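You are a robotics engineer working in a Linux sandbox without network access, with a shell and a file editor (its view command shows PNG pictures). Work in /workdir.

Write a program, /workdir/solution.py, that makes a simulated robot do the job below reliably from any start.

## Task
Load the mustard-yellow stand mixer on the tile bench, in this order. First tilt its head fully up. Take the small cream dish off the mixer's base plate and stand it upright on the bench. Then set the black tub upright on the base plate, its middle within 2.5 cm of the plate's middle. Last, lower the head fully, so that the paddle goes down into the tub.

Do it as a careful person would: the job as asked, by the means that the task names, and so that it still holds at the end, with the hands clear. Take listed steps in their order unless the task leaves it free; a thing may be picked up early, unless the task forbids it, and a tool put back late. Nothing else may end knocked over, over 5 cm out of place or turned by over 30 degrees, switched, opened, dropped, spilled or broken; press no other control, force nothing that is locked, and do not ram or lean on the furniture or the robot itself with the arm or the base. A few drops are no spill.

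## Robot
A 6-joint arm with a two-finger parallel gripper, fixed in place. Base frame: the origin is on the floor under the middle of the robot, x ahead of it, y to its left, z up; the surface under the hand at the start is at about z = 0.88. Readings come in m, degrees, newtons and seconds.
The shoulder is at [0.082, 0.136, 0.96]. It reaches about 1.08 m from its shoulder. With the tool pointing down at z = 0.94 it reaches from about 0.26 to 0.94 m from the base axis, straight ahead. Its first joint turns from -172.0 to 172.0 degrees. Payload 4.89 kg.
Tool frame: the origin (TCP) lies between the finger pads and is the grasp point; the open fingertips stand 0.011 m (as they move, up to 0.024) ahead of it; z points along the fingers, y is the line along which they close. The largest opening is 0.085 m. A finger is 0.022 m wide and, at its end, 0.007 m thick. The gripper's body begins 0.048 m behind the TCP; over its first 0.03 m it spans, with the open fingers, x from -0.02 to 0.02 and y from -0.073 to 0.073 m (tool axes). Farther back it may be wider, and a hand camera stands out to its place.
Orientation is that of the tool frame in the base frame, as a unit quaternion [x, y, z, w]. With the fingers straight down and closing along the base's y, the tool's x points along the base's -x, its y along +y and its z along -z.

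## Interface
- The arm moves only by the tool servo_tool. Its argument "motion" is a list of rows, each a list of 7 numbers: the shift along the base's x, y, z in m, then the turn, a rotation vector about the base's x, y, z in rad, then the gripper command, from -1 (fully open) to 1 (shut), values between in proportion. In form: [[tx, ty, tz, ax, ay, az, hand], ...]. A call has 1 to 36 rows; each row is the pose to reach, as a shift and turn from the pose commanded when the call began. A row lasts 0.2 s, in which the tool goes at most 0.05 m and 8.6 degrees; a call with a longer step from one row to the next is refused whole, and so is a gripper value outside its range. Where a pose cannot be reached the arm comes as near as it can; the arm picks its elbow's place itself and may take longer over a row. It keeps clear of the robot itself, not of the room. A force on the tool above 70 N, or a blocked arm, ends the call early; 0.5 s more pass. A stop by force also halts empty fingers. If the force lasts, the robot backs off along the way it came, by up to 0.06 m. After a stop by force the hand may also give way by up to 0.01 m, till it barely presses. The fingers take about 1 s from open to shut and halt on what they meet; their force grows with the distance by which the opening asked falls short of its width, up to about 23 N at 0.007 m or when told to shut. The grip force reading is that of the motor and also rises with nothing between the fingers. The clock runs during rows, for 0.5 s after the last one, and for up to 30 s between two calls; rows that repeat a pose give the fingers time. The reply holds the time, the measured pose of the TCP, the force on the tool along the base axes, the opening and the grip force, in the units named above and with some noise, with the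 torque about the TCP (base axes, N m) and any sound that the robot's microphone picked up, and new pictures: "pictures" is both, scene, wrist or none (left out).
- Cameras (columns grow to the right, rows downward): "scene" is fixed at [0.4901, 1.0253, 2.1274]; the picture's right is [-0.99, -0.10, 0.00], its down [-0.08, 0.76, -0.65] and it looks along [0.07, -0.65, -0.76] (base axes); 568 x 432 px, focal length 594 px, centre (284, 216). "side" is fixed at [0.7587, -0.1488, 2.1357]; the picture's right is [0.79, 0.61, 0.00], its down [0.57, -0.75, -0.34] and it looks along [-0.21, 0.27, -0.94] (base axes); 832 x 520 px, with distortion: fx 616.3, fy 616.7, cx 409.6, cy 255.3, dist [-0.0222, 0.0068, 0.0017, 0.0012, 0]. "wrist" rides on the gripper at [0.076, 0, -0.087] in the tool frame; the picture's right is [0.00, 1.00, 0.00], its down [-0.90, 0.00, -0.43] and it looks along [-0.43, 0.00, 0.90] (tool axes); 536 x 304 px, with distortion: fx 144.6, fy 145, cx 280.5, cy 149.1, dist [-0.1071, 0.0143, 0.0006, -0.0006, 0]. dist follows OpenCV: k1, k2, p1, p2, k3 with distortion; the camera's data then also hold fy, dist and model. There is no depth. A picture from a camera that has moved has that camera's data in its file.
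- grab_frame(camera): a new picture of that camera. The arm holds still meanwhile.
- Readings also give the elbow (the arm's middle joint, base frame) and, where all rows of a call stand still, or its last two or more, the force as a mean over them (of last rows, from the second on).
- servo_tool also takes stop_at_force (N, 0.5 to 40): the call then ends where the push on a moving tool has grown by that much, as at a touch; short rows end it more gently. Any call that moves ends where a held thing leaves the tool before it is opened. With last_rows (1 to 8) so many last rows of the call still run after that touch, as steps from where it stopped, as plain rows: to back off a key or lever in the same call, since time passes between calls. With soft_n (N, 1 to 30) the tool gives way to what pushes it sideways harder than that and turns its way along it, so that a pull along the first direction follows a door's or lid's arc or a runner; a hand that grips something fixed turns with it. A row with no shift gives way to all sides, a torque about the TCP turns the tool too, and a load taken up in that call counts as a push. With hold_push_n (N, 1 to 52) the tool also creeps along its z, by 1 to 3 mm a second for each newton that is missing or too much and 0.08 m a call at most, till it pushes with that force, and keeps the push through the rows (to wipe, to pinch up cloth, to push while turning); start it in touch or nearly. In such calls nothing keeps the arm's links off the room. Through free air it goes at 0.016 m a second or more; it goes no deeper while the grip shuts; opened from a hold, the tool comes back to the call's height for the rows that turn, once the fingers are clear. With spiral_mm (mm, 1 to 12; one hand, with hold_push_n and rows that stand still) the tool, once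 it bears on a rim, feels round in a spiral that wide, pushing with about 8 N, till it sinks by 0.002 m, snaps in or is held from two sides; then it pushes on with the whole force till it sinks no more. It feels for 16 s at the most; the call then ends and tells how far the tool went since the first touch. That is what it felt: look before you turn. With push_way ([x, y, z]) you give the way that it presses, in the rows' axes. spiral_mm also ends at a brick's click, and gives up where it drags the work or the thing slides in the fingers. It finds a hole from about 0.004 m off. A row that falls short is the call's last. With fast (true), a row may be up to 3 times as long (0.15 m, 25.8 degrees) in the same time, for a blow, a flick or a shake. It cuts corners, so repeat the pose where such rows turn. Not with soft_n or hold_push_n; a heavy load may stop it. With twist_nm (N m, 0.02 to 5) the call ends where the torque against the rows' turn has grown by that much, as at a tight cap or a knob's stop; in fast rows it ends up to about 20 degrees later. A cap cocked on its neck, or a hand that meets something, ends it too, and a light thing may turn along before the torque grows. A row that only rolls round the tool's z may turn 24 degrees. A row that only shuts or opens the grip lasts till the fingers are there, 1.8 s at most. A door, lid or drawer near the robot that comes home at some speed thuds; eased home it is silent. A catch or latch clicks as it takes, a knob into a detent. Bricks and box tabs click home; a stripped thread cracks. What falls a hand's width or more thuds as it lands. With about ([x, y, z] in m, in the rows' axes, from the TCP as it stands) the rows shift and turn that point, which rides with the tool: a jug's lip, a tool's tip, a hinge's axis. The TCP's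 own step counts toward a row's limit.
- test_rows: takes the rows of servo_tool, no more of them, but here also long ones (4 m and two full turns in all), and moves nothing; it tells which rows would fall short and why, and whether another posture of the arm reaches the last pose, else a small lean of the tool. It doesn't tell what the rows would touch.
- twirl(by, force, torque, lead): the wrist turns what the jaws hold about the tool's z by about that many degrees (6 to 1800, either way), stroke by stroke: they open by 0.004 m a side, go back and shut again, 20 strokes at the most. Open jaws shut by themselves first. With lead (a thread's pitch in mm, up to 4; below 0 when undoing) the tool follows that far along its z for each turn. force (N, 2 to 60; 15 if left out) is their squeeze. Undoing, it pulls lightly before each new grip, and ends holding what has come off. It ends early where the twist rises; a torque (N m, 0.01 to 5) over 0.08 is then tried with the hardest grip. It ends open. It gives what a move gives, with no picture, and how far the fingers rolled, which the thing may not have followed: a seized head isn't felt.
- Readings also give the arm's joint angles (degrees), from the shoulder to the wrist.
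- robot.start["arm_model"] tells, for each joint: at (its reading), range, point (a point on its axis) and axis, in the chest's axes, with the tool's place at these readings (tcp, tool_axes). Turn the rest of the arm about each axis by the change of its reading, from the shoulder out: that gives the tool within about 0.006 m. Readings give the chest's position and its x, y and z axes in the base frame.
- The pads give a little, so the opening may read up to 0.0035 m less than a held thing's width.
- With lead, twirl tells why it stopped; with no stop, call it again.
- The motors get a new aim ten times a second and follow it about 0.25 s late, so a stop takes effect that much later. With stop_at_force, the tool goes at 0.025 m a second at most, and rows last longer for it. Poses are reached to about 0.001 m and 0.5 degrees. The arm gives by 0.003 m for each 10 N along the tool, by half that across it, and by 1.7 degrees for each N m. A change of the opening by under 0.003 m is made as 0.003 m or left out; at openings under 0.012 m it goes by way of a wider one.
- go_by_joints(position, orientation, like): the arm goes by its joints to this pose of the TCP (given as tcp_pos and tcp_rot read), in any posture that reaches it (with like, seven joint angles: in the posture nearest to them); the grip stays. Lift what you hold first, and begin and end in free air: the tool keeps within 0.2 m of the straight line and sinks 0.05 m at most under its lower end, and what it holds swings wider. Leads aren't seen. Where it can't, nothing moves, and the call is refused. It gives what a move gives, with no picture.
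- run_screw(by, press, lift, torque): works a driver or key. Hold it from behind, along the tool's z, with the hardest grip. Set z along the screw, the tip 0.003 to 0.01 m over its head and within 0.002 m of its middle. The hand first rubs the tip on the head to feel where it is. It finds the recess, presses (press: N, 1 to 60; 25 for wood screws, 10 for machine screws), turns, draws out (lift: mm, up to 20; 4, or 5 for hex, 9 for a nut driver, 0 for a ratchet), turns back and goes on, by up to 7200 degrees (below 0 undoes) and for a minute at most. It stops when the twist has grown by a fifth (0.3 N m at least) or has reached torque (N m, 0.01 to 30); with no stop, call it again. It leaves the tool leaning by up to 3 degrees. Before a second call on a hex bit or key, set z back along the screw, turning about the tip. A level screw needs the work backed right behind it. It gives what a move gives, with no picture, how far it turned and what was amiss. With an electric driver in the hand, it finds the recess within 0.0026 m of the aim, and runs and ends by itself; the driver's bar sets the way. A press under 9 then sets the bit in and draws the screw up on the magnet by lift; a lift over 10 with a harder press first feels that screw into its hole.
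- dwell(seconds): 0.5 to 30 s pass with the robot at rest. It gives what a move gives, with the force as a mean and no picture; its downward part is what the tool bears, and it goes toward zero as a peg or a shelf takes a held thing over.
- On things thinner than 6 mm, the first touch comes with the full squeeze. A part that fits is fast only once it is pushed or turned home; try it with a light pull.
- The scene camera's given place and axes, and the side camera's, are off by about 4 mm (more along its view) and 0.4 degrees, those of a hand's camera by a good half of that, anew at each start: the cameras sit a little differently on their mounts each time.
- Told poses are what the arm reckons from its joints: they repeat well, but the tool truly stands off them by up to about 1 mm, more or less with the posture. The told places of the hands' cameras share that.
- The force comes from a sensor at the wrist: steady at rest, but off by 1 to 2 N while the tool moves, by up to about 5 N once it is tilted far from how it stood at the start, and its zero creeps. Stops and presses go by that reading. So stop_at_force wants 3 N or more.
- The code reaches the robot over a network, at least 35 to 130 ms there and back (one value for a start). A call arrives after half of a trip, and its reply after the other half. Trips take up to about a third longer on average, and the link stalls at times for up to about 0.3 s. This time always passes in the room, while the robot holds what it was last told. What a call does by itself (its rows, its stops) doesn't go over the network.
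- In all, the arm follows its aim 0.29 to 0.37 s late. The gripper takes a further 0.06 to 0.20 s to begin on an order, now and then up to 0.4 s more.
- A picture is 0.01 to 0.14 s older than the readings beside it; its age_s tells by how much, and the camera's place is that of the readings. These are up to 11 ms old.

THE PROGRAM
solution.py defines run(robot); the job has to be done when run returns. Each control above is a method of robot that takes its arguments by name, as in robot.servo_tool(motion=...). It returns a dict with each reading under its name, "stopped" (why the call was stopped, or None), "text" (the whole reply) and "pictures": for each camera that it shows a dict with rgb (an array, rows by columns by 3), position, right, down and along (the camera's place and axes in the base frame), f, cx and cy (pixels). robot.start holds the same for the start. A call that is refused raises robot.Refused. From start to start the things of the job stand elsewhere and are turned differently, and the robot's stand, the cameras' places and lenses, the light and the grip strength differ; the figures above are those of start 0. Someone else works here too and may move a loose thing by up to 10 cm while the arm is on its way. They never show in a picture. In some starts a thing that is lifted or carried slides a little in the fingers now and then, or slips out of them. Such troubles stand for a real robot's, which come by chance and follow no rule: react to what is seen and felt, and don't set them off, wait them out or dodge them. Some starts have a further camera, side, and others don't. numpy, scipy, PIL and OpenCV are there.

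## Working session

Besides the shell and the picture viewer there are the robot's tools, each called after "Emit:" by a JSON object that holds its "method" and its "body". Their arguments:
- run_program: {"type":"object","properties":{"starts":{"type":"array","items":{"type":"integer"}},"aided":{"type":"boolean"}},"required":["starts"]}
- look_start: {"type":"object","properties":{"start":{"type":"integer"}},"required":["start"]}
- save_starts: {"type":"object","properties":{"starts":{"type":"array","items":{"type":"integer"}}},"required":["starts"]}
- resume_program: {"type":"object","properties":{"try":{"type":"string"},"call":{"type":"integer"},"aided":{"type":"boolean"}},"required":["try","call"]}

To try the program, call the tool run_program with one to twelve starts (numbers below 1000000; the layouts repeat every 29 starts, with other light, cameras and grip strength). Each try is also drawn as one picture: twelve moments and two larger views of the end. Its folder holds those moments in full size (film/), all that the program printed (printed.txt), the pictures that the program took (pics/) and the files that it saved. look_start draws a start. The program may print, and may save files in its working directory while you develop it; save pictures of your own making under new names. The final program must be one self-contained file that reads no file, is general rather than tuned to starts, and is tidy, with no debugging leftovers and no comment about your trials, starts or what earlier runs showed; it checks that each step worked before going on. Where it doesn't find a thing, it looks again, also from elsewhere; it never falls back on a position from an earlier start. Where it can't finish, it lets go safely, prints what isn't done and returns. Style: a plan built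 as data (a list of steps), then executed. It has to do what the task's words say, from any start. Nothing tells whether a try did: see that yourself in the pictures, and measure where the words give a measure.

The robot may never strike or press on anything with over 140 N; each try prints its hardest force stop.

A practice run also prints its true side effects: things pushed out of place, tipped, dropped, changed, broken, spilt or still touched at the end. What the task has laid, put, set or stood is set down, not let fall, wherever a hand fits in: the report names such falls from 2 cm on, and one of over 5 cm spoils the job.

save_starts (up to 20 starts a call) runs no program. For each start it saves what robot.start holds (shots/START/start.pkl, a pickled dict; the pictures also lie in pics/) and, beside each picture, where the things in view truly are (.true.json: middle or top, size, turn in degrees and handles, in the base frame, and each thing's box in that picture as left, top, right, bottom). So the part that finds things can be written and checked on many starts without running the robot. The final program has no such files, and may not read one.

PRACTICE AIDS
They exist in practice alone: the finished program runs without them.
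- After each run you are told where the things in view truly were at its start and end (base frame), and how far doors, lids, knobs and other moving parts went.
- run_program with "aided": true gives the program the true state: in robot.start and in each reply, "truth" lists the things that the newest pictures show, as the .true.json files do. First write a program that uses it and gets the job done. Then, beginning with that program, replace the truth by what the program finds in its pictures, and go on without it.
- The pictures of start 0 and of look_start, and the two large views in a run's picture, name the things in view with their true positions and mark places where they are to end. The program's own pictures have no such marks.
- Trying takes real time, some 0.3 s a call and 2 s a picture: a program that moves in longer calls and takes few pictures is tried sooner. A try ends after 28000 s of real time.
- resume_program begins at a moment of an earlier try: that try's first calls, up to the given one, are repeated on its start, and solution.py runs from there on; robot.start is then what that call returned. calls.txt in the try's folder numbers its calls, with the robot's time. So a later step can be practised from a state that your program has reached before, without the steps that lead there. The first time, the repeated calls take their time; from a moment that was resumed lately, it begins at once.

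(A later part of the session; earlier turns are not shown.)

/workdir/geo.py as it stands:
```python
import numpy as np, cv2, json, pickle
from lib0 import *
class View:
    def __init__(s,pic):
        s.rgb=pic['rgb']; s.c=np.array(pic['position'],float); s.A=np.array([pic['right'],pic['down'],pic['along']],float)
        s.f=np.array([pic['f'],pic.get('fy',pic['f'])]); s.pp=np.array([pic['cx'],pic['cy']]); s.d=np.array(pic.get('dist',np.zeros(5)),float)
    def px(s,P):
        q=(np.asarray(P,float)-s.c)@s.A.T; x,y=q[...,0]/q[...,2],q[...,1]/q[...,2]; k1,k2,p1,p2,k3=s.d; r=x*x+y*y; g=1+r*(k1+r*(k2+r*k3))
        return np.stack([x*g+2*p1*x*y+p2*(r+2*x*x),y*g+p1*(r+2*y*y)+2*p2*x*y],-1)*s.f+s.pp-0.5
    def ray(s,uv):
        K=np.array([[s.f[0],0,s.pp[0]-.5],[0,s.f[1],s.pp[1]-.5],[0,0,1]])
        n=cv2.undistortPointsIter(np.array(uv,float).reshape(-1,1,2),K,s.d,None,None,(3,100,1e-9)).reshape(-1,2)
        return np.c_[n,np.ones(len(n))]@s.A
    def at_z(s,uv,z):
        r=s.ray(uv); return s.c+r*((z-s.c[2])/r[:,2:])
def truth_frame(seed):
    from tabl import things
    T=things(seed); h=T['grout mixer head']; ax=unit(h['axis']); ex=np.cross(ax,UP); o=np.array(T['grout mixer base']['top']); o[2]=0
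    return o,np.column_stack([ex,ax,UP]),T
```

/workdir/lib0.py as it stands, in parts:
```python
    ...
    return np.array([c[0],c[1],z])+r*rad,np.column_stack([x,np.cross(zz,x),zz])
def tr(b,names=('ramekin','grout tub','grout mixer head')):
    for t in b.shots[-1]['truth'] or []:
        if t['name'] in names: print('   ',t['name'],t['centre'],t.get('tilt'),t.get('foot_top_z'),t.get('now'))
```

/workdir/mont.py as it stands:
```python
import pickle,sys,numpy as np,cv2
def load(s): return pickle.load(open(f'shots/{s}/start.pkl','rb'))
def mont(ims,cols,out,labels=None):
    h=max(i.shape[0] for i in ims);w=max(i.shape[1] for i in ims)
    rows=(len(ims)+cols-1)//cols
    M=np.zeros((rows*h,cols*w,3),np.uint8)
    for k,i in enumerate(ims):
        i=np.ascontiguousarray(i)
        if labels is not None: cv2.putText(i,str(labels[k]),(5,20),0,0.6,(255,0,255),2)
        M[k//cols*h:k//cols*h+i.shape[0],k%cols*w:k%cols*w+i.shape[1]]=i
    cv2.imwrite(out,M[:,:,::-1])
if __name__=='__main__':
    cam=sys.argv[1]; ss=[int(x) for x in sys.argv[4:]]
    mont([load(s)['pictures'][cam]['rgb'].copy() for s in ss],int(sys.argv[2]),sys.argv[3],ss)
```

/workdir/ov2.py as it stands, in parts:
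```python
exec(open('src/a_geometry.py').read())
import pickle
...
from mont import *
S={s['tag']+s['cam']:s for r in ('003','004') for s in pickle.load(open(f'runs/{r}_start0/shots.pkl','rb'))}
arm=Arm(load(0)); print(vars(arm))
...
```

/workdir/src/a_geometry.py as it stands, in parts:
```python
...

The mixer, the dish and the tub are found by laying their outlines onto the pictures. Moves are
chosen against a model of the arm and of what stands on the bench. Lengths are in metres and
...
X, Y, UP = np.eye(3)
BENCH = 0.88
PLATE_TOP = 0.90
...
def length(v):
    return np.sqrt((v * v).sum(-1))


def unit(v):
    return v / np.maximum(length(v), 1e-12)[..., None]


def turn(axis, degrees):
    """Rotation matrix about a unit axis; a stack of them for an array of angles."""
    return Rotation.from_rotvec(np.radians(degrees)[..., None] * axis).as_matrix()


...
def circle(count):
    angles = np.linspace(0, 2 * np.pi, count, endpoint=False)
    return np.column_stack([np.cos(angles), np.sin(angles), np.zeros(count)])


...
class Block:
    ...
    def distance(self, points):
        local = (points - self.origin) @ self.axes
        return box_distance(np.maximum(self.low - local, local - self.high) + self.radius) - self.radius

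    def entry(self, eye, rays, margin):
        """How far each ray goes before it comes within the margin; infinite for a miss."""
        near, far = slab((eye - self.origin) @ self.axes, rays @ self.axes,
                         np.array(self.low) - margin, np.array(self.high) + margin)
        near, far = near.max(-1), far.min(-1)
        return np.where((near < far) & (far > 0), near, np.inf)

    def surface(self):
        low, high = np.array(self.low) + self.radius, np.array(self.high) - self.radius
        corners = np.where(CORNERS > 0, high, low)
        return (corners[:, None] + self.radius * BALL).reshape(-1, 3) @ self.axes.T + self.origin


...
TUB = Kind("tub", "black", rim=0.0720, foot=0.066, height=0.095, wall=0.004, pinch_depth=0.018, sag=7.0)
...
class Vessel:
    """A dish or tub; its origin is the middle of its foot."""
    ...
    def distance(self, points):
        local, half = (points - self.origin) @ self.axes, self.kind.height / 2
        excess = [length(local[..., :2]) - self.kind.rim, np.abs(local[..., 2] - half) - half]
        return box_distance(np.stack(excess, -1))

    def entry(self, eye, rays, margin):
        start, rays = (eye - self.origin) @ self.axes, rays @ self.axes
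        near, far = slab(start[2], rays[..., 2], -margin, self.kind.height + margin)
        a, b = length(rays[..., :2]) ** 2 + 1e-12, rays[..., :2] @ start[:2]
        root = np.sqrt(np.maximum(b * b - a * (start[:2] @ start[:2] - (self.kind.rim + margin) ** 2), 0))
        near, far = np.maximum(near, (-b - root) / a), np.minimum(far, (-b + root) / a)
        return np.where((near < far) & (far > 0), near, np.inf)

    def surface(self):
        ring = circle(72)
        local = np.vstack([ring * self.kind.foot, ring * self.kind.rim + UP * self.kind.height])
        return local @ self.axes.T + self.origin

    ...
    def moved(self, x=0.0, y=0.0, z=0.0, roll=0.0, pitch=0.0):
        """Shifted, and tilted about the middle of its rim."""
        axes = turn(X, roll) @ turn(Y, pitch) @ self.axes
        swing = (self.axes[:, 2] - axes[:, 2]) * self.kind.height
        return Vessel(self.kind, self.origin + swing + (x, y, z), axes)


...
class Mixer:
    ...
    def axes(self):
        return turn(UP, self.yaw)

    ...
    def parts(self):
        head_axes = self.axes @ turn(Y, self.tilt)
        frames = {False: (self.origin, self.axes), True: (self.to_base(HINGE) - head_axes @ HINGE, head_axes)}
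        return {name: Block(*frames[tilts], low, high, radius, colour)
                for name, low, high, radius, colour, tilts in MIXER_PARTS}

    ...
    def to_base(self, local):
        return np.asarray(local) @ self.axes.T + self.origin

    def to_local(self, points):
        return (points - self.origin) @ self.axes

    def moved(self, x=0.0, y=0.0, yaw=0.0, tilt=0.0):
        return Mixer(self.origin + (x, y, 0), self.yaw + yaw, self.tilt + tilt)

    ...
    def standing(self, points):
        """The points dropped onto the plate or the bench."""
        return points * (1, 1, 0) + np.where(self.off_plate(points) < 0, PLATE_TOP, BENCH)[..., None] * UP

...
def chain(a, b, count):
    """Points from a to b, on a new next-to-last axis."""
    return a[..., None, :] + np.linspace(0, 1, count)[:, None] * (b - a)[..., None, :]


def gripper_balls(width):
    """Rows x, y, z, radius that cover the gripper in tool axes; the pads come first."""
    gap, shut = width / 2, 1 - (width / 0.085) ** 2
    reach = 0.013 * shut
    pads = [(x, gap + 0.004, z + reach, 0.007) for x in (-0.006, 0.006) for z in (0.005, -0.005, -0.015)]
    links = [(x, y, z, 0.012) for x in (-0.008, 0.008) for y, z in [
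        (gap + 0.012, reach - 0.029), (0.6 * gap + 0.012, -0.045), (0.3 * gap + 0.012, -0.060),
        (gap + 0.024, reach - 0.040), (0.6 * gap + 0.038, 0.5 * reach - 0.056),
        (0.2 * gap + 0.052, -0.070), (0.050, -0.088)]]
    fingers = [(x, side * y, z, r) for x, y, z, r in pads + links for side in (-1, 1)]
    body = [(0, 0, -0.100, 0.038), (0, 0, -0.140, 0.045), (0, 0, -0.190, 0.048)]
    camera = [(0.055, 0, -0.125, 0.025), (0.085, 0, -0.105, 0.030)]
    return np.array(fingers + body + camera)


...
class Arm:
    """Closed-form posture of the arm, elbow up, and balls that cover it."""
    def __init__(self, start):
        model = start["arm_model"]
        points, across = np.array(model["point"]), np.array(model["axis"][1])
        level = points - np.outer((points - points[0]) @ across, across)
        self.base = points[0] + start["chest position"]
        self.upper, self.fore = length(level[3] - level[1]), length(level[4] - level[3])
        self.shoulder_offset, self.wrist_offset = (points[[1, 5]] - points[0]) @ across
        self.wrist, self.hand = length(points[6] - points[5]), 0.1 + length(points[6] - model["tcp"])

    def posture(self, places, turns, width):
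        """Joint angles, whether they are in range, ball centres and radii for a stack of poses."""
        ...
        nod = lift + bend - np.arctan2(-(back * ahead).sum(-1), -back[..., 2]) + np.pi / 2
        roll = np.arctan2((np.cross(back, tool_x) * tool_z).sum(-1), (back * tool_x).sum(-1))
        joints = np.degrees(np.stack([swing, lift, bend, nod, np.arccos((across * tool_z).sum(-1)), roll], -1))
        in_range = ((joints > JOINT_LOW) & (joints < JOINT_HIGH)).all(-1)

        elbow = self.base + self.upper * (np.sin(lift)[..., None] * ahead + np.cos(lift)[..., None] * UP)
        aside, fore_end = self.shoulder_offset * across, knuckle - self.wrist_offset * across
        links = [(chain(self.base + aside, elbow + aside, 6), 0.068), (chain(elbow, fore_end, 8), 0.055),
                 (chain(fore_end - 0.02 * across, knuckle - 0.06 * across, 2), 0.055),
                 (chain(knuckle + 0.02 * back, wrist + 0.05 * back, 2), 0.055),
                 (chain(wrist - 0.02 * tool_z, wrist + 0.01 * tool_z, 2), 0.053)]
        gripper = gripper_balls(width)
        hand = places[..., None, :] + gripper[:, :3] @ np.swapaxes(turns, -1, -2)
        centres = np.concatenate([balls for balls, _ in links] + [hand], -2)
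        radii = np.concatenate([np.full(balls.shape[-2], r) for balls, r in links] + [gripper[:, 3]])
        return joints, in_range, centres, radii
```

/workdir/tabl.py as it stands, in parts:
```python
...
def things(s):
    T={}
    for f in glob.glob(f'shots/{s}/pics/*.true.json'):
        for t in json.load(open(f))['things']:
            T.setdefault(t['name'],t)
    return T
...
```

View /workdir/v/a.png

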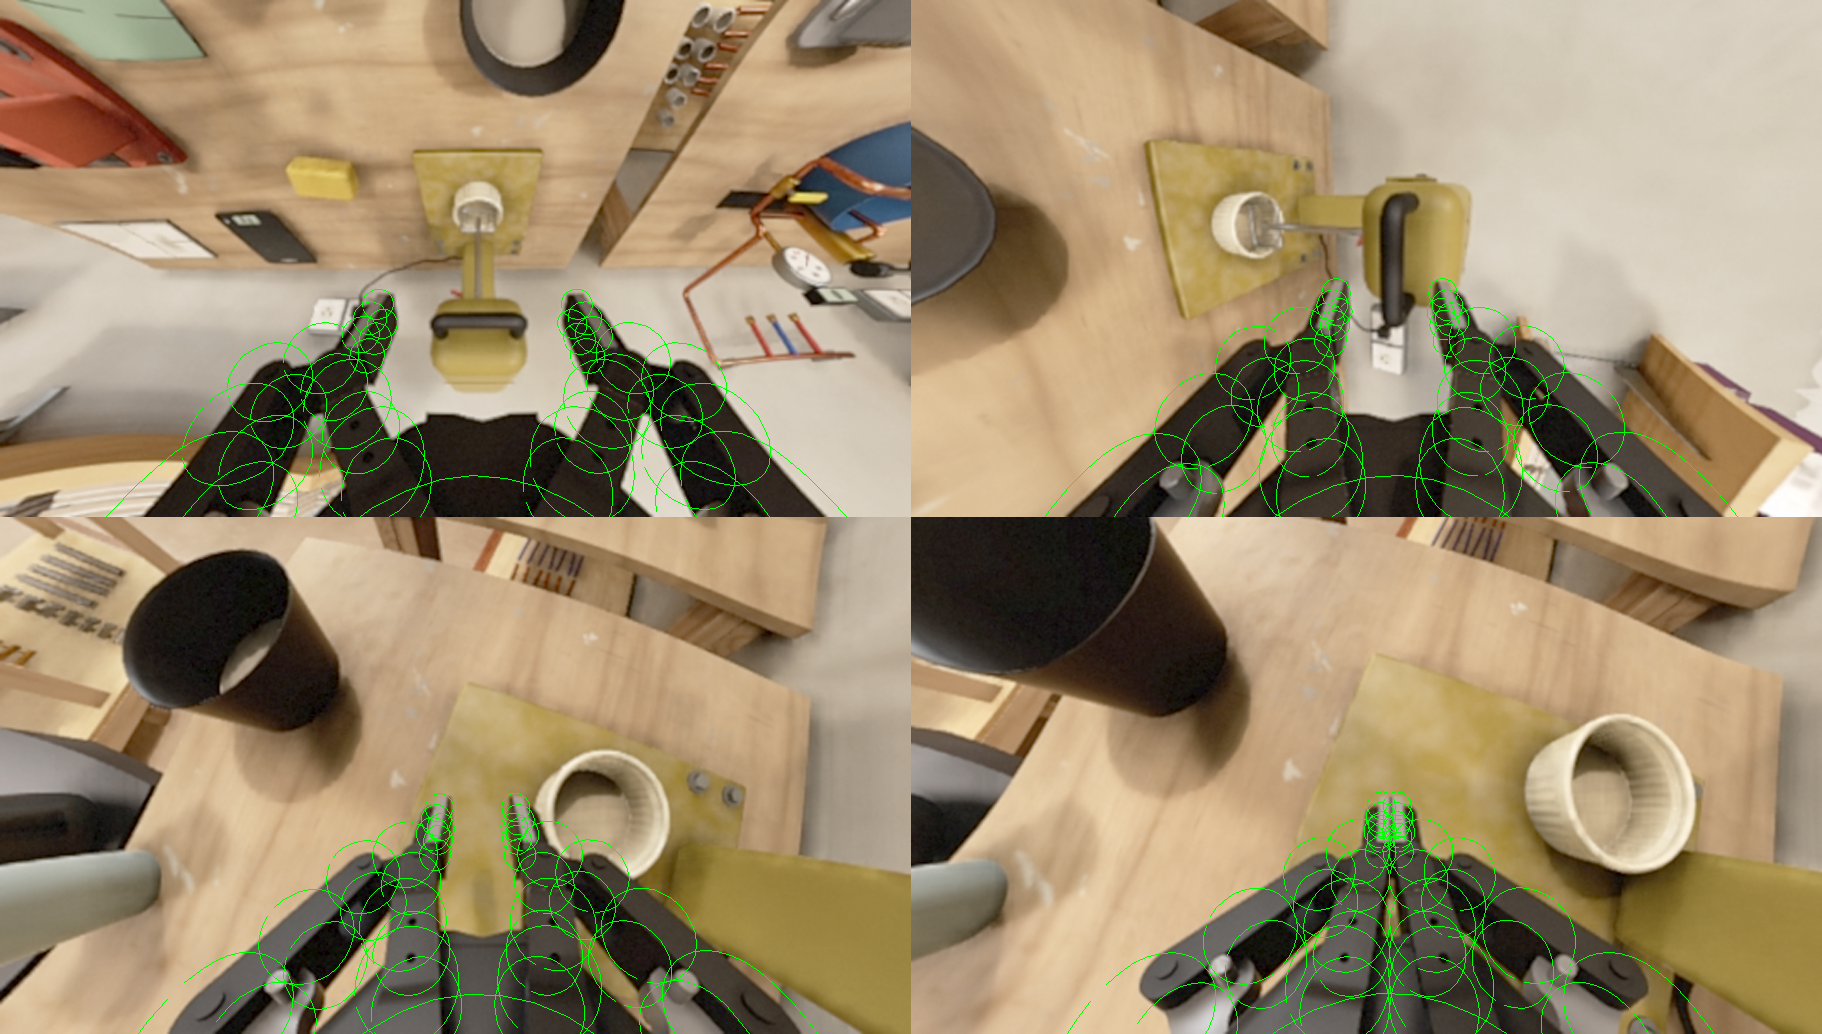

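View /workdir/v/b.png

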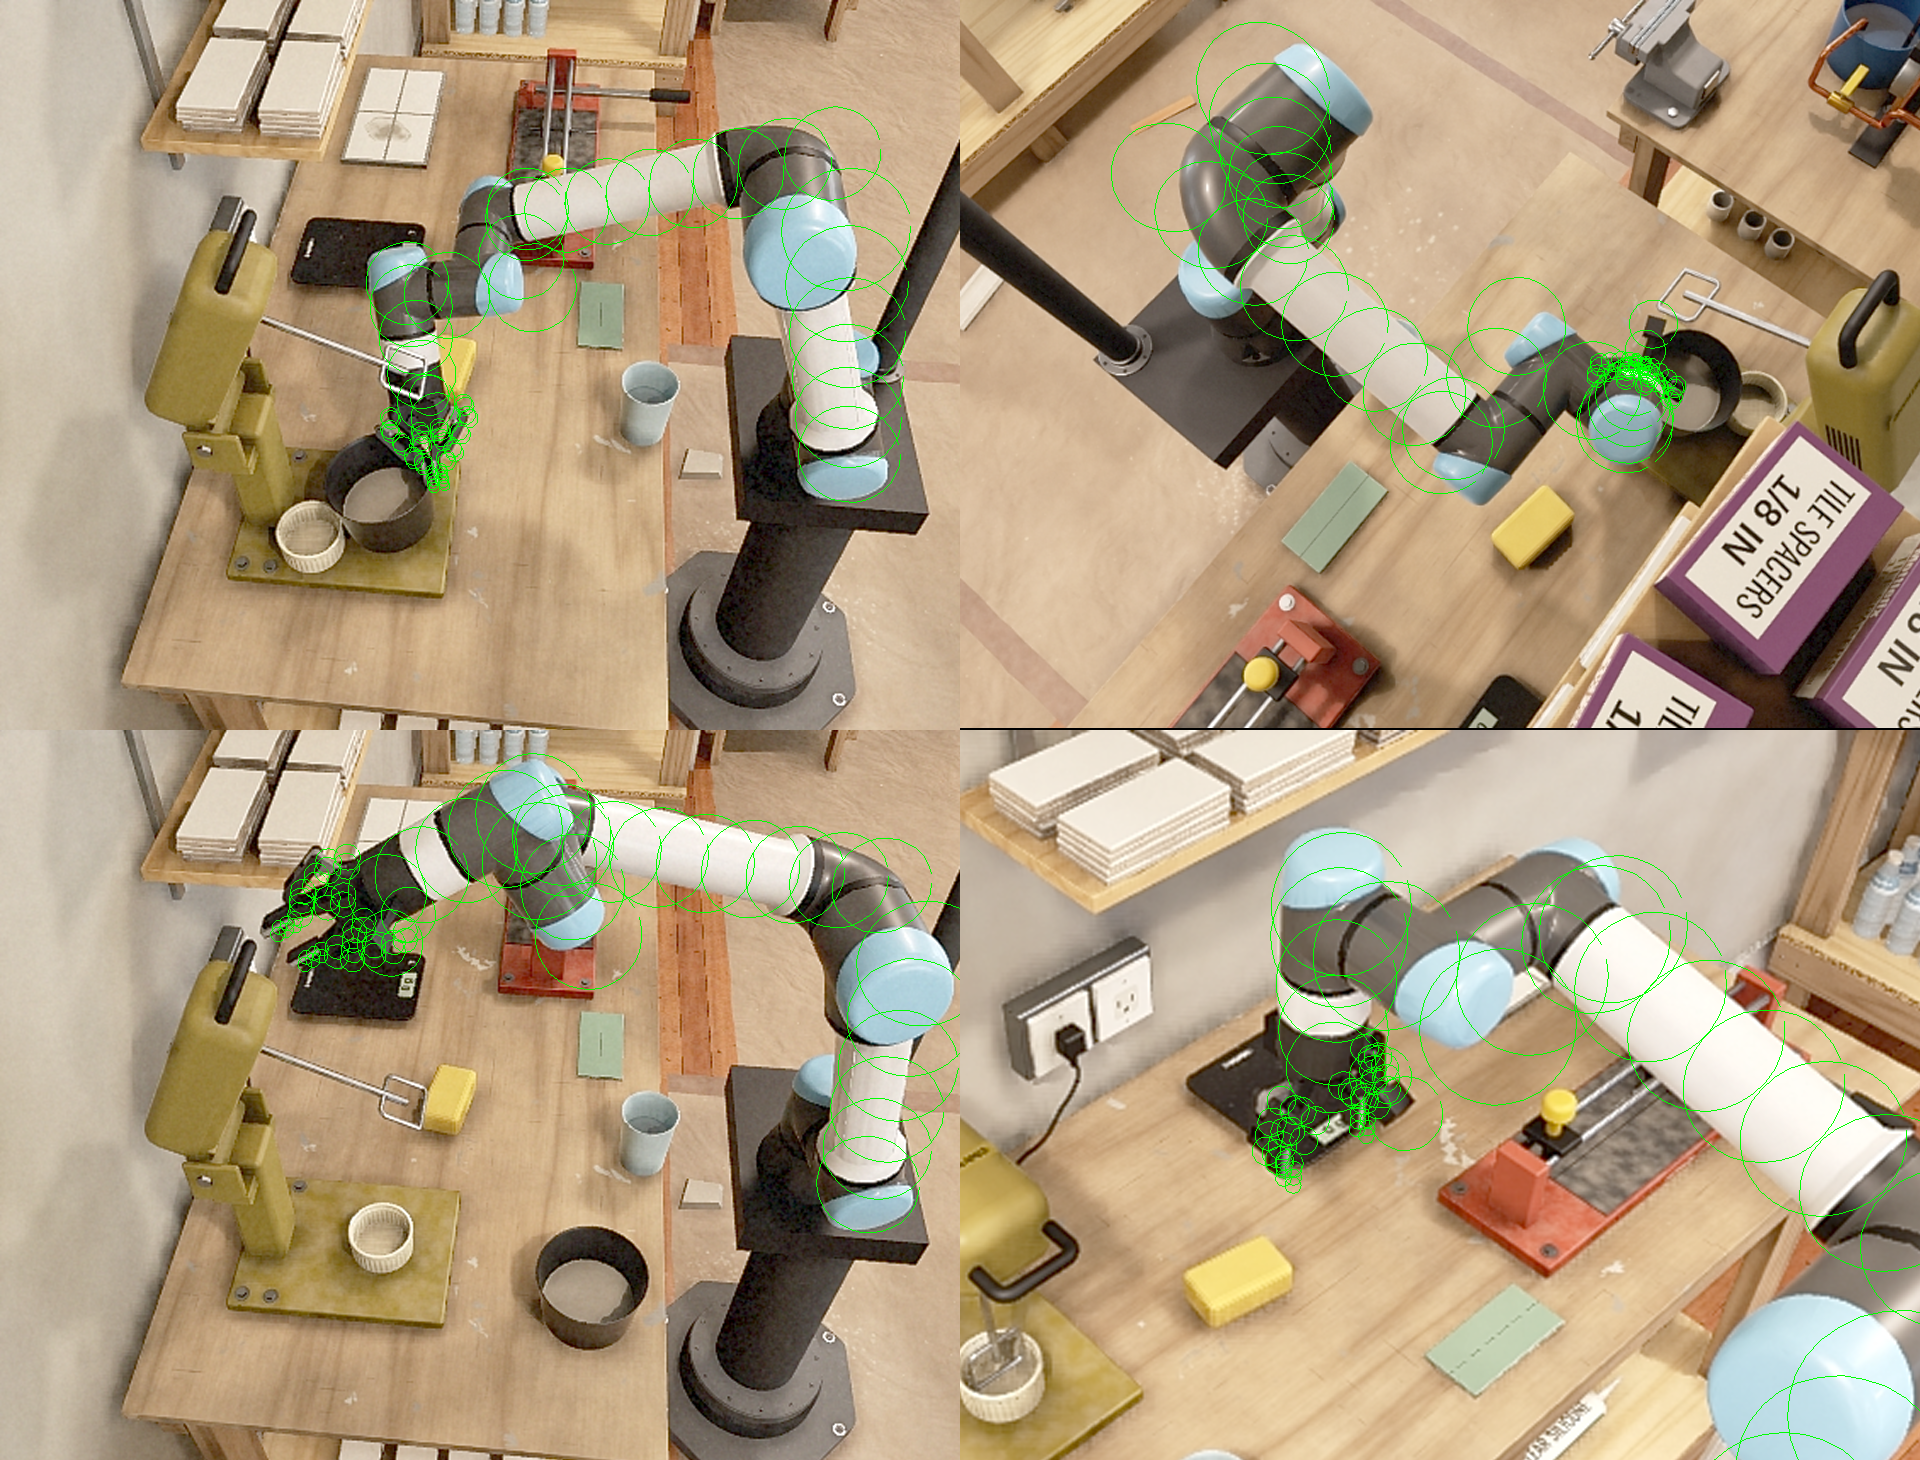

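```bash
cd /workdir/src; python3 - <<'E'
s=open('a_geometry.py').read()
s=s.replace('''        self.wrist, self.hand = length(points[6] - points[5]), 0.1 + length(points[6] - model["tcp"])
''','''        self.wrist = (points[5] - points[6]) @ model["axis"][5]
        self.hand = (model["tcp"] - points[5]) @ model["axis"][6]
''')
s=s.replace('''(0.2 * gap + 0.052, -0.070), (0.050, -0.088)]]''','''(0.2 * gap + 0.052, -0.070), (0.058, -0.086), (0.036, -0.090), (0.010, -0.080)]]''')
s=s.replace('''body = [(0, 0, -0.100, 0.038), (0, 0, -0.140, 0.045), (0, 0, -0.190, 0.048)]''','''body = [(0, 0, -0.105, 0.042), (0, 0, -0.145, 0.046), (-0.040, 0, -0.140, 0.025), (0, 0, -0.190, 0.048)]''')
s=s.replace('''(chain(fore_end - 0.02 * across, knuckle - 0.06 * across, 2), 0.055),
                 (chain(knuckle + 0.02 * back, wrist + 0.05 * back, 2), 0.055),
                 (chain(wrist - 0.02 * tool_z, wrist + 0.01 * tool_z, 2), 0.053)]''','''(chain(fore_end - 0.025 * across, knuckle - 0.06 * across, 2), 0.055),
                 (chain(knuckle + 0.025 * back, wrist + 0.05 * back, 2), 0.055),
                 (chain(wrist - 0.025 * tool_z, wrist + 0.01 * tool_z, 2), 0.053)]''')
open('a_geometry.py','w').write(s)
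E
cat > b_vision.py <<'E'


# ---------------------------------------------------------------- seeing

def ramp(value, zero, one):
    return np.clip((value - zero) / (one - zero), 0, 1)


class View:
    """One picture with its camera, its colour maps and the parts of the arm that may hide things."""

    def __init__(self, picture, balls, radii):
        self.eye = np.array(picture["position"], float)
        self.axes = np.array([picture["right"], picture["down"], picture["along"]], float)
        self.focal = np.array([picture["f"], picture.get("fy", picture["f"])])
        self.centre = np.array([picture["cx"], picture["cy"]]) - 0.5
        self.dist = picture.get("dist", np.zeros(5))
        self.size = np.array(picture["rgb"].shape[1::-1])
        outside = length(balls - self.eye) > radii + 0.02
        self.balls, self.radii = balls[outside] - self.eye, radii[outside]

        red, green, blue = np.moveaxis(cv2.GaussianBlur(picture["rgb"].astype(np.float32), (0, 0), 0.7) + 5, 2, 0)
        warm, yellow = np.log(red / green), np.log(green / blue)
        woody = (red > 0.6 * np.median(red)) & (warm > 0.12) & (warm < 0.5) & (yellow > 0.25) & (yellow < 0.7)
        usual = [np.median(channel[woody] if woody.any() else channel) for channel in (red, blue, warm, yellow)]
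        light, warm = red / usual[0], warm - usual[2]
        yellow = yellow - usual[3] - 1.6 * warm
        self.maps = {
            "mustard": ramp(yellow, 0.08, 0.50) * ramp(warm, -0.28, -0.18) * ramp(light, 0.12, 0.22),
            "black": ramp(light, 0.75, 0.10),
            "cream": ramp(blue / usual[1], 0.30, 2.40),
            "wood": (warm > -0.14) & (warm < 0.25) & (yellow < 0.27) & (light > 0.22),
        }
        self.maps = {name: image.astype(np.float32) for name, image in self.maps.items()}

    def pixels(self, points):
        local = (points - self.eye) @ self.axes.T
        x, y = np.moveaxis(local[..., :2] / np.maximum(local[..., 2:], 1e-3), -1, 0)
        k1, k2, p1, p2, k3 = self.dist
        r2 = x * x + y * y
        gain = 1 + r2 * (k1 + r2 * (k2 + r2 * k3))
        bent = [x * gain + 2 * p1 * x * y + p2 * (r2 + 2 * x * x), y * gain + p1 * (r2 + 2 * y * y) + 2 * p2 * x * y]
        return np.stack(bent, -1) * self.focal + self.centre

    def sample(self, colour, pixels):
        return ndimage.map_coordinates(self.maps[colour], np.moveaxis(pixels[..., ::-1], -1, 0), order=1, mode="nearest")

    def shade(self, colour, points):
        return self.sample(colour, self.pixels(points))

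    def shows(self, points, solids=(), margin=0.0):
        """Which points are in the picture and hidden by neither the arm nor the solids."""
        pixels, reach, rays = self.pixels(points), length(points - self.eye), unit(points - self.eye)
        shown = ((pixels > 2) & (pixels < self.size - 3)).all(-1) & (rays @ self.axes[2] > 0.3)
        along = rays[shown] @ self.balls.T
        hit = (length(self.balls) ** 2 - along ** 2 < (1.15 * self.radii) ** 2) & (along > 0) & (along < reach[shown][:, None])
        shown[shown] = ~hit.any(-1)
        for solid in solids:
            shown[shown] = solid.entry(self.eye, rays[shown], margin) > reach[shown]
        return shown


def outline(solid, eye, spacing=0.005):
    """Points round the silhouette of a convex solid, and the way it runs at each."""
    along = unit(solid.distance(eye - 0.001 * np.eye(3)) - solid.distance(eye + 0.001 * np.eye(3)))
    right = unit(np.cross(along, np.eye(3)[np.argmin(np.abs(along))]))
    cloud = solid.surface()
    flat = (cloud - eye) @ np.array([right, np.cross(along, right)]).T / ((cloud - eye) @ along)[:, None]
    hull = cv2.convexHull(flat.astype(np.float32), returnPoints=False)[:, 0]
    loop = cloud[np.append(hull, hull[0])]
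    walked = np.append(0, np.cumsum(length(np.diff(loop, axis=0))))
    stations = np.arange(0, walked[-1], spacing)
    points = np.column_stack([np.interp(stations, walked, column) for column in loop.T])
    return points, unit(np.roll(points, -1, 0) - np.roll(points, 1, 0))


def edge_offsets(view, solid, others, span):
    """Outline points in view, their outward normals, and the pixels to and strength of the edges there."""
    points, tangents = outline(solid, view.eye)
    keep = view.shows(points, others, 0.002)
    for other in others:
        if other.colour == solid.colour:
            keep &= np.isinf(other.entry(view.eye, unit(points - view.eye), 0.004))
    points, tangents = points[keep], tangents[keep]
    pixels = view.pixels(points)
    normals = unit(view.pixels(points + 0.001 * tangents) - pixels)[:, ::-1] * (1, -1)
    outward = np.cross(tangents, unit(points - view.eye))
    reach = np.clip(length(view.pixels(points + span * unit(outward)) - pixels), 2.0, 24.0)
    steps = np.arange(-28, 28.1, 0.5)
    profile = view.sample(solid.colour, pixels[:, None] + steps[:, None] * normals[:, None])
    fall = -8 * ndimage.gaussian_filter1d(profile, 1.5, axis=1, order=1)
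    wanted = np.maximum(fall, 0) * np.maximum(1 - (steps / (1.5 * reach[:, None])) ** 2, 0)
    rows, best = np.arange(len(points)), np.clip(wanted.argmax(1), 1, len(steps) - 2)
    before, peak, after = fall[rows, best - 1], fall[rows, best], fall[rows, best + 1]
    offsets = steps[best] + 0.5 * np.clip((after - before) / np.maximum(4 * peak - 2 * before - 2 * after, 1e-6), -1, 1)
    return points, normals, offsets, ramp(peak, 0.04, 0.22), reach


def fit(thing, views, leeway, spans, others=()):
    """Slide the thing's outline onto the edges in the views.

    leeway names what may change, with about how much; spans says how far to look for edges in
    each round. Returns the thing, the share of its outline that lies on edges, and that length.
    """
    scales, moved_by = np.array(list(leeway.values())), np.zeros(len(leeway))
    share, matched = 0.0, 0.0
    for span in spans:
        solids = thing.solids()
        nudged = [thing.moved(**{name: 0.01 * scale}).solids() for name, scale in leeway.items()]
        slopes, misses, strengths, reaches = [], [], [], []
        for view, (index, solid) in product(views, enumerate(solids)):
            if solid.colour is None:
                continue
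            rest = [*solids[:index], *solids[index + 1:], *others]
            points, normals, offsets, strength, reach = edge_offsets(view, solid, rest, span)
            local = (points - solid.origin) @ solid.axes
            shifts = [view.pixels(local @ n[index].axes.T + n[index].origin) - view.pixels(points) for n in nudged]
            slopes.append(np.stack([100 * (shift * normals).sum(-1) for shift in shifts], -1))
            misses.append(offsets), strengths.append(strength), reaches.append(reach)
        slopes, misses, strengths, reaches = map(np.concatenate, (slopes, misses, strengths, reaches))
        if len(misses) < 8:
            return thing, 0.0, 0.0
        step = np.zeros(len(leeway))
        for tolerance in (1.0, 0.5, 0.3, 0.25):
            weights = strengths / (1 + ((misses - slopes @ step) / np.maximum(tolerance * reaches, 0.7)) ** 2) ** 2
            weighted = 0.3 * slopes.T * weights
            step = np.linalg.solve(weighted @ slopes + np.eye(len(leeway)), weighted @ misses - moved_by)
        moved_by += step
        thing = thing.moved(**dict(zip(leeway, step * scales)))
        on_edge = strengths * (np.abs(misses - slopes @ step) < np.maximum(1.3, 0.5 * reaches))
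        share, matched = on_edge.mean(), 0.005 * on_edge.sum()
    return thing, share, matched


WIDE = (0.025, 0.018, 0.012, 0.008, 0.005, 0.004)
NARROW = (0.012, 0.008, 0.005, 0.004)


def spot_mixer(views, robot_base):
    """Search everything in reach for a mixer that faces the robot; None if there is none."""
    reach = np.arange(-1.1, 1.1, 0.02)
    middles = np.array([(x, y, 0) for x, y in product(reach, reach) if 0.4 < np.hypot(x, y) < 1.2])
    mustard = np.array([(x, y, 1.20) for x in (-0.10, -0.04, 0.04, 0.10) for y in (-0.04, 0.04)]
                       + [(x, y, PLATE_TOP) for x in (-0.135, -0.05, 0.04, 0.135) for y in (-0.095, 0.095)]
                       + [(0.11, 0, z) for z in (0.95, 1.0, 1.05, 1.10)])
    beside = np.array([(x, y, BENCH) for x in (-0.13, -0.05, 0.03) for y in (-0.14, 0.14)]
                      + [(-0.18, y, BENCH) for y in (-0.08, 0, 0.08)])
    seen = sum(view.shade("mustard", middles + 1.18 * UP) * view.shows(middles + 1.18 * UP) for view in views)
    middles = middles[seen > 0.5]
    if not len(middles):
        return None
    bearings = np.degrees(np.arctan2(*(middles - robot_base)[:, 1::-1].T))
    yaws = (bearings[:, None] + np.arange(-72, 73, 8)).ravel()
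    middles = np.repeat(middles, len(yaws) // len(middles), 0)
    probes = middles[:, None] + np.vstack([mustard, beside]) @ np.swapaxes(turn(UP, yaws), 1, 2)
    signs = np.append(np.ones(len(mustard)), -np.ones(len(beside)))
    scores = sum(((view.shade("mustard", probes) - 0.3) * view.shows(probes)) @ signs for view in views)
    guesses = [Mixer(middles[i] - 0.05 * turn(UP, yaws[i])[:, 0], yaws[i]) for i in np.argsort(-scores)[:3]]
    fits = [fit(guess, views, dict(x=0.05, y=0.05, yaw=15), WIDE) for guess in guesses]
    mixer, share, matched = max(fits, key=lambda result: result[2])
    return mixer if share > 0.25 and matched > 0.35 else None


def vessel_likeness(view, kind, feet, solids):
    """How much the picture looks like such a vessel standing at each of these places, 0 to 1."""
    ring, gap = circle(20), 0.006
    rims, soles = feet[:, None] + ring * kind.rim + UP * kind.height, feet[:, None] + ring * kind.foot
    wall_shows = (((view.eye - soles) * (ring - UP * (kind.rim - kind.foot) / kind.height)).sum(-1) > 0)[..., None]
    inside = np.where(wall_shows, soles + 2 * gap * UP, rims - ring * 0.003 - (kind is TUB) * gap * UP)
    outside = np.where(wall_shows, soles, rims + gap * UP) + 1.5 * gap * ring
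    shown = view.shows(outside, solids)
    contrast = np.clip((view.shade(kind.colour, inside) - view.shade(kind.colour, outside)) / 0.3, -0.5, 1)
    in_colour = ramp(view.shade(kind.colour, rims - ring * 0.003), 0.25, 0.55)
    return ((contrast + in_colour) * shown).sum(-1) / (2 * np.maximum(shown.sum(-1), 12))


def spot_vessel(view, kind, mixer, others, around, radius):
    """The best match for the vessel within the radius of a place, or None."""
    steps = np.arange(-radius, radius, 0.008)
    feet = mixer.standing(around + np.array([(x, y, 0) for x, y in product(steps, steps) if np.hypot(x, y) < radius]))
    solids = [mixer.parts[name] for name in ("column", "yoke", "head")] + list(others)
    feet = feet[view.shows(feet + UP * kind.height / 2) | view.shows(feet + UP * kind.height + kind.rim * unit(view.axes[1] * (-1, -1, 0)))]
    for solid in solids:
        feet = feet[solid.distance(feet + UP * 0.02) > 0.6 * kind.rim]
    scores = vessel_likeness(view, kind, feet, solids)
    found = []
    while len(found) < 3 and len(feet) and scores.max() > 0.45:
        foot = feet[scores.argmax()]
        vessel, share, matched = fit(Vessel(kind, foot, np.eye(3)), [view], dict(x=0.02, y=0.02), NARROW, solids)
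        found.append((share * scores.max() * (matched > 1.5 * kind.rim), vessel))
        apart = length(feet - foot) > 0.03
        feet, scores = feet[apart], scores[apart]
    return max(found, key=lambda result: result[0], default=(0, None))
E
cd ..; cat > dev.py <<'E'
import pickle,glob,time,json
for f in sorted(glob.glob('/workdir/src/[a-y]_*.py')): exec(compile(open(f).read(),f,'exec'))
from mont import load,mont
from geo import truth_frame
ARM=Arm(load(0))
def mkview(pic,p,R,w):
    _,_,C,r=ARM.posture(np.array(p,float),R,w); v=View(pic,C,r); v.rgb=pic['rgb']; return v
def startviews(s):
    d=load(s); R=Rotation.from_quat(d['tcp_rot']).as_matrix()
    return {k:mkview(p,d['tcp_pos'],R,d['width']) for k,p in d['pictures'].items()}
def true_mixer(s):
    o,A,T=truth_frame(s); return Mixer(o,float(np.degrees(np.arctan2(A[1,0],A[0,0])))),T
def draw(v,things,k=2,others=(),span=0.004):
    im=cv2.resize(v.rgb,None,fx=k,fy=k,interpolation=cv2.INTER_CUBIC)
    for t in things:
        S=t.solids()
        for i,s in enumerate(S):
            if s.colour is None: continue
            P,N,off,st,reach=edge_offsets(v,s,[*S[:i],*S[i+1:],*others],span)
            for u,o_,w,r in zip(v.pixels(P),off,st,reach):
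                cv2.circle(im,tuple(((u+.5)*k).astype(int).tolist()),1,(0,255,0) if w>.5 and abs(o_)<max(1.3,.5*r) else (255,0,0),-1)
    return im
E
cat > t1.py <<'E'
from dev import *
for s in range(40):
    V=startviews(s); tm,T=true_mixer(s); out=f'{s:2d}'
    for names in (['scene'],['scene','wrist'],['scene','wrist','side']):
        t=time.time(); m=spot_mixer([V[n] for n in names],ARM.base)
        if m is None: out+=' | None'; continue
        _,sh,ma=fit(m,[V[n] for n in names],dict(x=.05,y=.05,yaw=15),(.004,))
        out+=' | %5.1f %5.1f %5.1f q %.2f %.2f t%.1f'%(*(tm.to_local(m.origin)[:2]*1000),m.yaw-tm.yaw,sh,ma,time.time()-t)
    print(out)
E
python3 t1.py
```

```text
 0 |  11.0  -5.1  -0.2 q 0.62 0.95 t0.6 |  11.0  -0.1   0.5 q 0.57 1.38 t1.0 |   5.7  -1.4  -1.0 q 0.52 1.85 t1.5
 1 |   4.9  -3.1  -0.1 q 0.66 0.87 t0.4 |   4.5   2.4   0.3 q 0.73 1.66 t0.8 |   4.8  -3.0  -0.0 q 0.68 2.31 t1.8
 2 |  17.9   0.5  -0.1 q 0.80 1.20 t0.3 |  16.3   0.3  -0.1 q 0.70 1.75 t0.6 |  -1.3   0.0   0.3 q 0.60 2.21 t1.8
 3 |   8.1  -3.3  -0.7 q 0.79 1.19 t0.5 |   8.2  -3.2  -0.5 q 0.73 1.82 t0.7 |   8.2  -1.9   0.2 q 0.59 2.16 t1.2
 4 |   0.4  -6.9  -0.2 q 0.64 0.86 t0.4 |   0.1  -1.1  -0.8 q 0.59 1.62 t0.7 |  -1.0  -0.4  -0.6 q 0.65 2.54 t1.0
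 5 |  -1.2  -6.1   0.4 q 0.53 0.75 t0.5 |   0.1  -4.1  -0.4 q 0.62 1.75 t0.9 |   3.8  -1.2  -0.8 q 0.56 2.37 t1.8
 6 |  -3.2  -4.5  -1.2 q 0.59 1.05 t0.4 |   1.4  -3.9  -1.2 q 0.45 1.20 t1.1 |   3.3  -7.2  -0.2 q 0.46 1.77 t1.4
 7 |  -2.3   2.2  -0.1 q 0.73 1.20 t0.5 |  -2.2   7.8  -0.1 q 0.58 1.55 t0.8 |  -0.5   7.8  -0.1 q 0.51 1.98 t1.8
 8 |  -0.4   5.2  -0.7 q 0.84 1.32 t0.4 |  -1.5   4.7  -0.5 q 0.74 1.75 t0.8 |   0.5   2.8  -0.3 q 0.73 2.58 t1.6
 9 |  -3.9  -0.7  -0.4 q 0.74 1.13 t0.4 |  -3.7  -1.3  -0.4 q 0.69 1.63 t0.7 |   1.4  -2.3  -0.5 q 0.70 2.52 t1.6
10 |   6.8   1.7   0.8 q 0.75 1.31 t0.6 |   6.4   2.8  -0.1 q 0.71 1.63 t0.8 |   3.6   1.5  -1.3 q 0.60 2.06 t1.7
11 |   0.7  -2.5  -0.2 q 0.86 1.49 t0.4 |   1.3  -2.2  -0.1 q 0.81 2.24 t0.7 |   0.3  -1.6   0.0 q 0.79 2.93 t1.1
12 |  -7.9  -4.4  -0.1 q 0.52 0.70 t0.3 |  -7.8   0.2  -0.3 q 0.43 1.14 t0.5 |  -6.1   1.0   0.4 q 0.49 1.86 t1.2
13 |   0.2  -8.1  -0.8 q 0.76 1.33 t0.3 |   0.5  -7.3  -1.1 q 0.67 1.60 t0.5 |  -0.2  -9.9  -0.4 q 0.62 2.26 t0.9
14 |  -0.6  -1.3   0.0 q 0.86 1.37 t0.2 |  -0.2  -1.5   0.1 q 0.78 2.16 t0.5 |   0.1  -1.5   0.1 q 0.77 2.82 t0.9
15 |  -7.9  -7.7   1.1 q 0.73 1.25 t0.3 |  -7.9  -6.5   0.8 q 0.61 1.24 t0.5 |  -1.4   4.4   0.3 q 0.50 1.67 t1.0
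16 |   2.0   5.6   0.5 q 0.76 1.28 t0.5 |   2.6   0.8   0.6 q 0.69 1.83 t0.6 |   0.6  -3.2   0.3 q 0.55 2.24 t0.9
17 |  -4.4  -4.6  -0.6 q 0.69 0.96 t0.3 |  -4.8   2.1  -0.2 q 0.57 1.56 t0.6 |  -4.5   1.6  -0.1 q 0.52 2.00 t1.0
18 |   1.3   3.3  -0.2 q 0.50 0.71 t0.3 |   1.4   3.1  -0.4 q 0.47 0.87 t0.4 |   1.4  -2.5   0.1 q 0.67 1.90 t0.8
19 |  -6.0  -2.2   1.0 q 0.60 0.74 t0.3 |  -5.5  -2.7   0.6 q 0.55 1.25 t0.7 |   0.3  -7.8   0.1 q 0.48 1.56 t1.0
20 |   0.1 -14.3  -1.5 q 0.69 1.20 t0.4 |  -0.0 -13.3  -1.8 q 0.56 1.38 t0.7 |  -1.3  -4.6   0.1 q 0.54 2.01 t1.0
21 |  -3.6  -0.2  -0.2 q 0.85 1.43 t0.3 |  -1.0  -0.4  -0.3 q 0.83 2.49 t0.7 |  -3.3  -1.1  -0.1 q 0.64 2.68 t1.1
22 |  -4.1  11.1  -1.4 q 0.54 0.85 t0.3 |  -4.8   6.5  -0.0 q 0.55 1.61 t0.8 |  -5.0   4.9  -1.0 q 0.52 2.18 t1.1
23 |  -8.3  -1.1  -1.0 q 0.67 0.95 t0.3 |  -7.8   0.1  -1.2 q 0.66 1.80 t0.8 |   1.1  -3.3  -0.4 q 0.52 2.06 t1.9
24 |  -5.9 -13.8  -0.4 q 0.74 1.29 t0.6 |  -5.7  -9.2   0.2 q 0.55 1.49 t1.0 |  -1.0  -7.4   2.1 q 0.50 1.92 t1.8
25 |   8.1  -2.9  -0.4 q 0.65 1.16 t0.5 |   6.8   2.1  -0.7 q 0.68 2.13 t1.4 |   5.3  -1.7   0.4 q 0.57 2.39 t2.3
26 |  -2.9  -2.1  -0.5 q 0.68 0.96 t0.5 |  -2.9  -1.1  -0.8 q 0.52 1.21 t1.1 |  -2.5  -2.7  -0.4 q 0.50 1.77 t1.9
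27 |   4.6   2.2  -0.9 q 0.79 1.20 t0.6 |   4.8   2.3  -0.9 q 0.81 1.45 t0.8 |   5.7   2.0  -0.4 q 0.81 2.44 t1.8
28 |   1.6 -12.9  -0.5 q 0.70 0.94 t0.5 |   1.6 -12.7  -0.5 q 0.53 1.26 t1.0 |   2.1 -12.1  -0.3 q 0.59 2.15 t1.7
29 |   5.3   4.4  -1.5 q 0.68 1.03 t0.6 |   3.7   1.5  -0.3 q 0.57 1.41 t1.0 |   1.3   1.1  -0.1 q 0.55 1.97 t1.9
30 |   9.1  -8.1  -0.1 q 0.69 0.98 t0.5 |   6.7  -2.4  -1.9 q 0.55 1.28 t1.2 |   4.8  -0.7  -0.2 q 0.60 2.10 t1.6
31 |  -6.0   7.4  -1.1 q 0.71 1.15 t0.6 |   0.6   3.2  -0.3 q 0.59 1.56 t0.8 |   1.3  -1.2   1.1 q 0.54 2.10 t1.6
32 |  -4.4  -2.4  -1.1 q 0.72 1.08 t0.6 |  -2.3  -3.3  -0.3 q 0.73 1.86 t0.9 |  -1.5  -3.6  -0.0 q 0.64 2.22 t1.7
33 |  10.9  -2.5  -0.5 q 0.79 1.36 t0.5 |   8.7  -0.1  -0.9 q 0.74 2.30 t1.2 |   7.8  -1.6  -0.6 q 0.68 2.94 t1.9
34 |   3.9  -4.8   0.4 q 0.84 1.37 t0.7 |   3.8  -1.7  -0.1 q 0.80 2.39 t1.1 |   4.0  -5.2   0.4 q 0.63 2.69 t1.8
35 |  -0.4   4.3  -0.4 q 0.53 0.73 t0.4 |  -0.6   2.9   0.1 q 0.47 1.10 t0.9 |  -0.6   3.3   0.1 q 0.48 1.69 t1.6
36 |   5.1  -7.9  -0.1 q 0.65 1.13 t0.7 |   5.7  -0.8  -0.9 q 0.54 1.49 t1.1 |   4.8  -0.7  -0.8 q 0.46 1.88 t2.0
37 |  -0.6   0.7  -0.8 q 0.80 1.25 t0.5 |   0.2   0.4  -0.7 q 0.78 1.84 t1.1 |   0.1  -0.6  -0.6 q 0.74 2.64 t1.6
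38 |   5.6  -0.2  -0.8 q 0.75 1.19 t0.3 |   5.1  -0.1  -0.8 q 0.65 1.57 t0.5 |   5.8  -1.8  -0.3 q 0.70 2.51 t1.1
39 |  -2.9 -15.6  -0.8 q 0.72 1.26 t0.3 |  -2.6 -15.1  -0.9 q 0.51 1.49 t0.7 |   1.7 -10.6   2.7 q 0.43 1.70 t1.4
```

```bash
cd /workdir; cat > t2.py <<'E'
from dev import *
S={s['tag']+s['cam']:s for r in ('003','004') for s in pickle.load(open(f'runs/{r}_start0/shots.pkl','rb'))}
V={k:mkview(s['pic'],s['p'],s['R'],s['w']) for k,s in S.items()}
tm,T=true_mixer(0); ims=[]
for t,th in [('p30',0),('pre12',0),('pre5',0),('after',64.8),('hpre',64.8),('end',0),('hub',64.8),('rpre',64.8)]:
    v=V[t+'wrist']; m,sh,ma=fit(replace(tm,tilt=th).moved(x=.008,y=-.008,yaw=1,tilt=2),[v],dict(x=.02,y=.02,yaw=3,tilt=5),WIDE)
    print(t,np.round(tm.to_local(m.origin)[:2]*1000,1),round(m.yaw,2),round(m.tilt-th,2),round(sh,2),round(ma,2))
    if len(ims)<6: ims.append(draw(v,[m],4)[100:900,600:1500])
mont(ims,2,'v/a.png')
for t,kind,tr in [('hub',DISH,(.7,.28)),('hub',TUB,(.408,.338)),('rpre',DISH,(.782,.334)),('rpre',TUB,(.408,.338)),('rdown',DISH,(.782,.334)),('thigh',TUB,(.408,.338)),('thigh',DISH,(.782,.334)),('tpre',TUB,(.408,.338)),('tdown',TUB,(.408,.338)),('tdone',TUB,(.693,.282)),('hpre',TUB,(.693,.282)),('end',TUB,(.693,.282)),('hpre',DISH,(.79,.336)),('down1',TUB,(.408,.338)),('p40',TUB,(.408,.338)),('rcar',TUB,(.408,.338)),('tpre',DISH,(.782,.334))]:
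    t0=time.time(); q,ve=spot_vessel(V[t+'wrist'],kind,replace(tm,tilt=0 if t in('end','down1','p40') else 65),[],tm.to_base((-.15,0,0)),0.4)
    print(t,kind.name,round(q,2),None if ve is None else np.round((ve.origin[:2]-tr)*1000,1),round(time.time()-t0,2))
for t in ['tshut','tlift','tcar','tset']:
    s=S[t+'wrist']; tr=[x for x in s['truth'] if x['name']=='grout tub'][0]
    rim=s['p']+s['R'][:,1]*.07*np.sign(s['R'][0,1]); g=Vessel(TUB,rim+UP*(.017-.095),np.eye(3))
    ve,sh,ma=fit(g,[V[t+'wrist']],dict(x=.01,y=.01,z=.01,roll=10,pitch=10),WIDE)
    print(t,np.round((ve.origin+ve.axes[:,2]*.0475-tr['centre'])*1000,1),round(ve.tilt,1),np.round(ve.axes[:,2],2),tr['tilt'],round(ve.surface()[:,2].min(),3),tr['foot_top_z'],round(sh,2),round(ma,2))
E
python3 t2.py
```

```text
p30 [3.9 1.4] 0.2 -0.16 0.64 1.19
pre12 [ 5.7 -3.3] -0.06 -0.15 0.71 1.29
pre5 [ 5.  -2.9] -0.3 -0.07 0.71 1.28
after [ 3.4 -2.5] -0.6 -0.34 0.86 1.14
hpre [ 3.6 -3.1] -0.42 -0.47 0.86 1.17
end [ 5.4 -3.2] -0.13 -0.0 0.55 1.06
hub [ 2.6 -3.8] 0.84 2.0 0.94 0.9
rpre [ 4.4 -2.5] 1.08 2.0 0.69 0.4
hub dish 0.8 [1.3 0.5] 0.79
hub tub 0.49 [ 4.7 -2.8] 0.66
rpre dish 0.84 [-40.5 -27.8] 0.44
rpre tub 0.31 [ 9. -1.] 0.41
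rdown dish 0.76 [ 0.5 -1. ] 0.21
thigh tub 0.94 [ 1.5 -0.6] 0.26
thigh dish 0.94 [ 2.4 -1.1] 0.26
tpre tub 1.0 [ 1.1 -0.7] 0.23
tdown tub 0.9 [ 0.5 -1. ] 0.22
tdone tub 0.93 [ 1.  -0.5] 0.51
hpre tub 0.73 [ 3.2 -1.7] 0.26
end tub 0.77 [ 8.  -3.7] 0.26
hpre dish 0.39 [3.9 0.2] 0.27
down1 tub 0.5 [1.5 2.2] 0.57
p40 tub 0.15 [ 264.7 -387.8] 0.32
rcar tub 0.0 [ 379.4 -229.8] 0.15
tpre dish 0.14 [-607.4  -65. ] 0.34
tshut [-2.6 -8.5  9.2] 5.7 [0.07 0.07 1.  ] 0 0.883 [0.88, 0.975] 0.95 0.29
tlift [ 0.6 -3.8  4.6] 9.4 [0.15 0.06 0.99] 8 0.903 [0.897, 1.016] 0.91 0.38
tcar [ 1.9  2.1 -3.8] 5.1 [ 0.09 -0.02  1.  ] 7 0.901 [0.9, 1.016] 0.97 0.36
tset [ 1.5  1.8 -3.3] 4.6 [ 0.08 -0.02  1.  ] 6 0.898 [0.897, 1.011] 0.93 0.36
```

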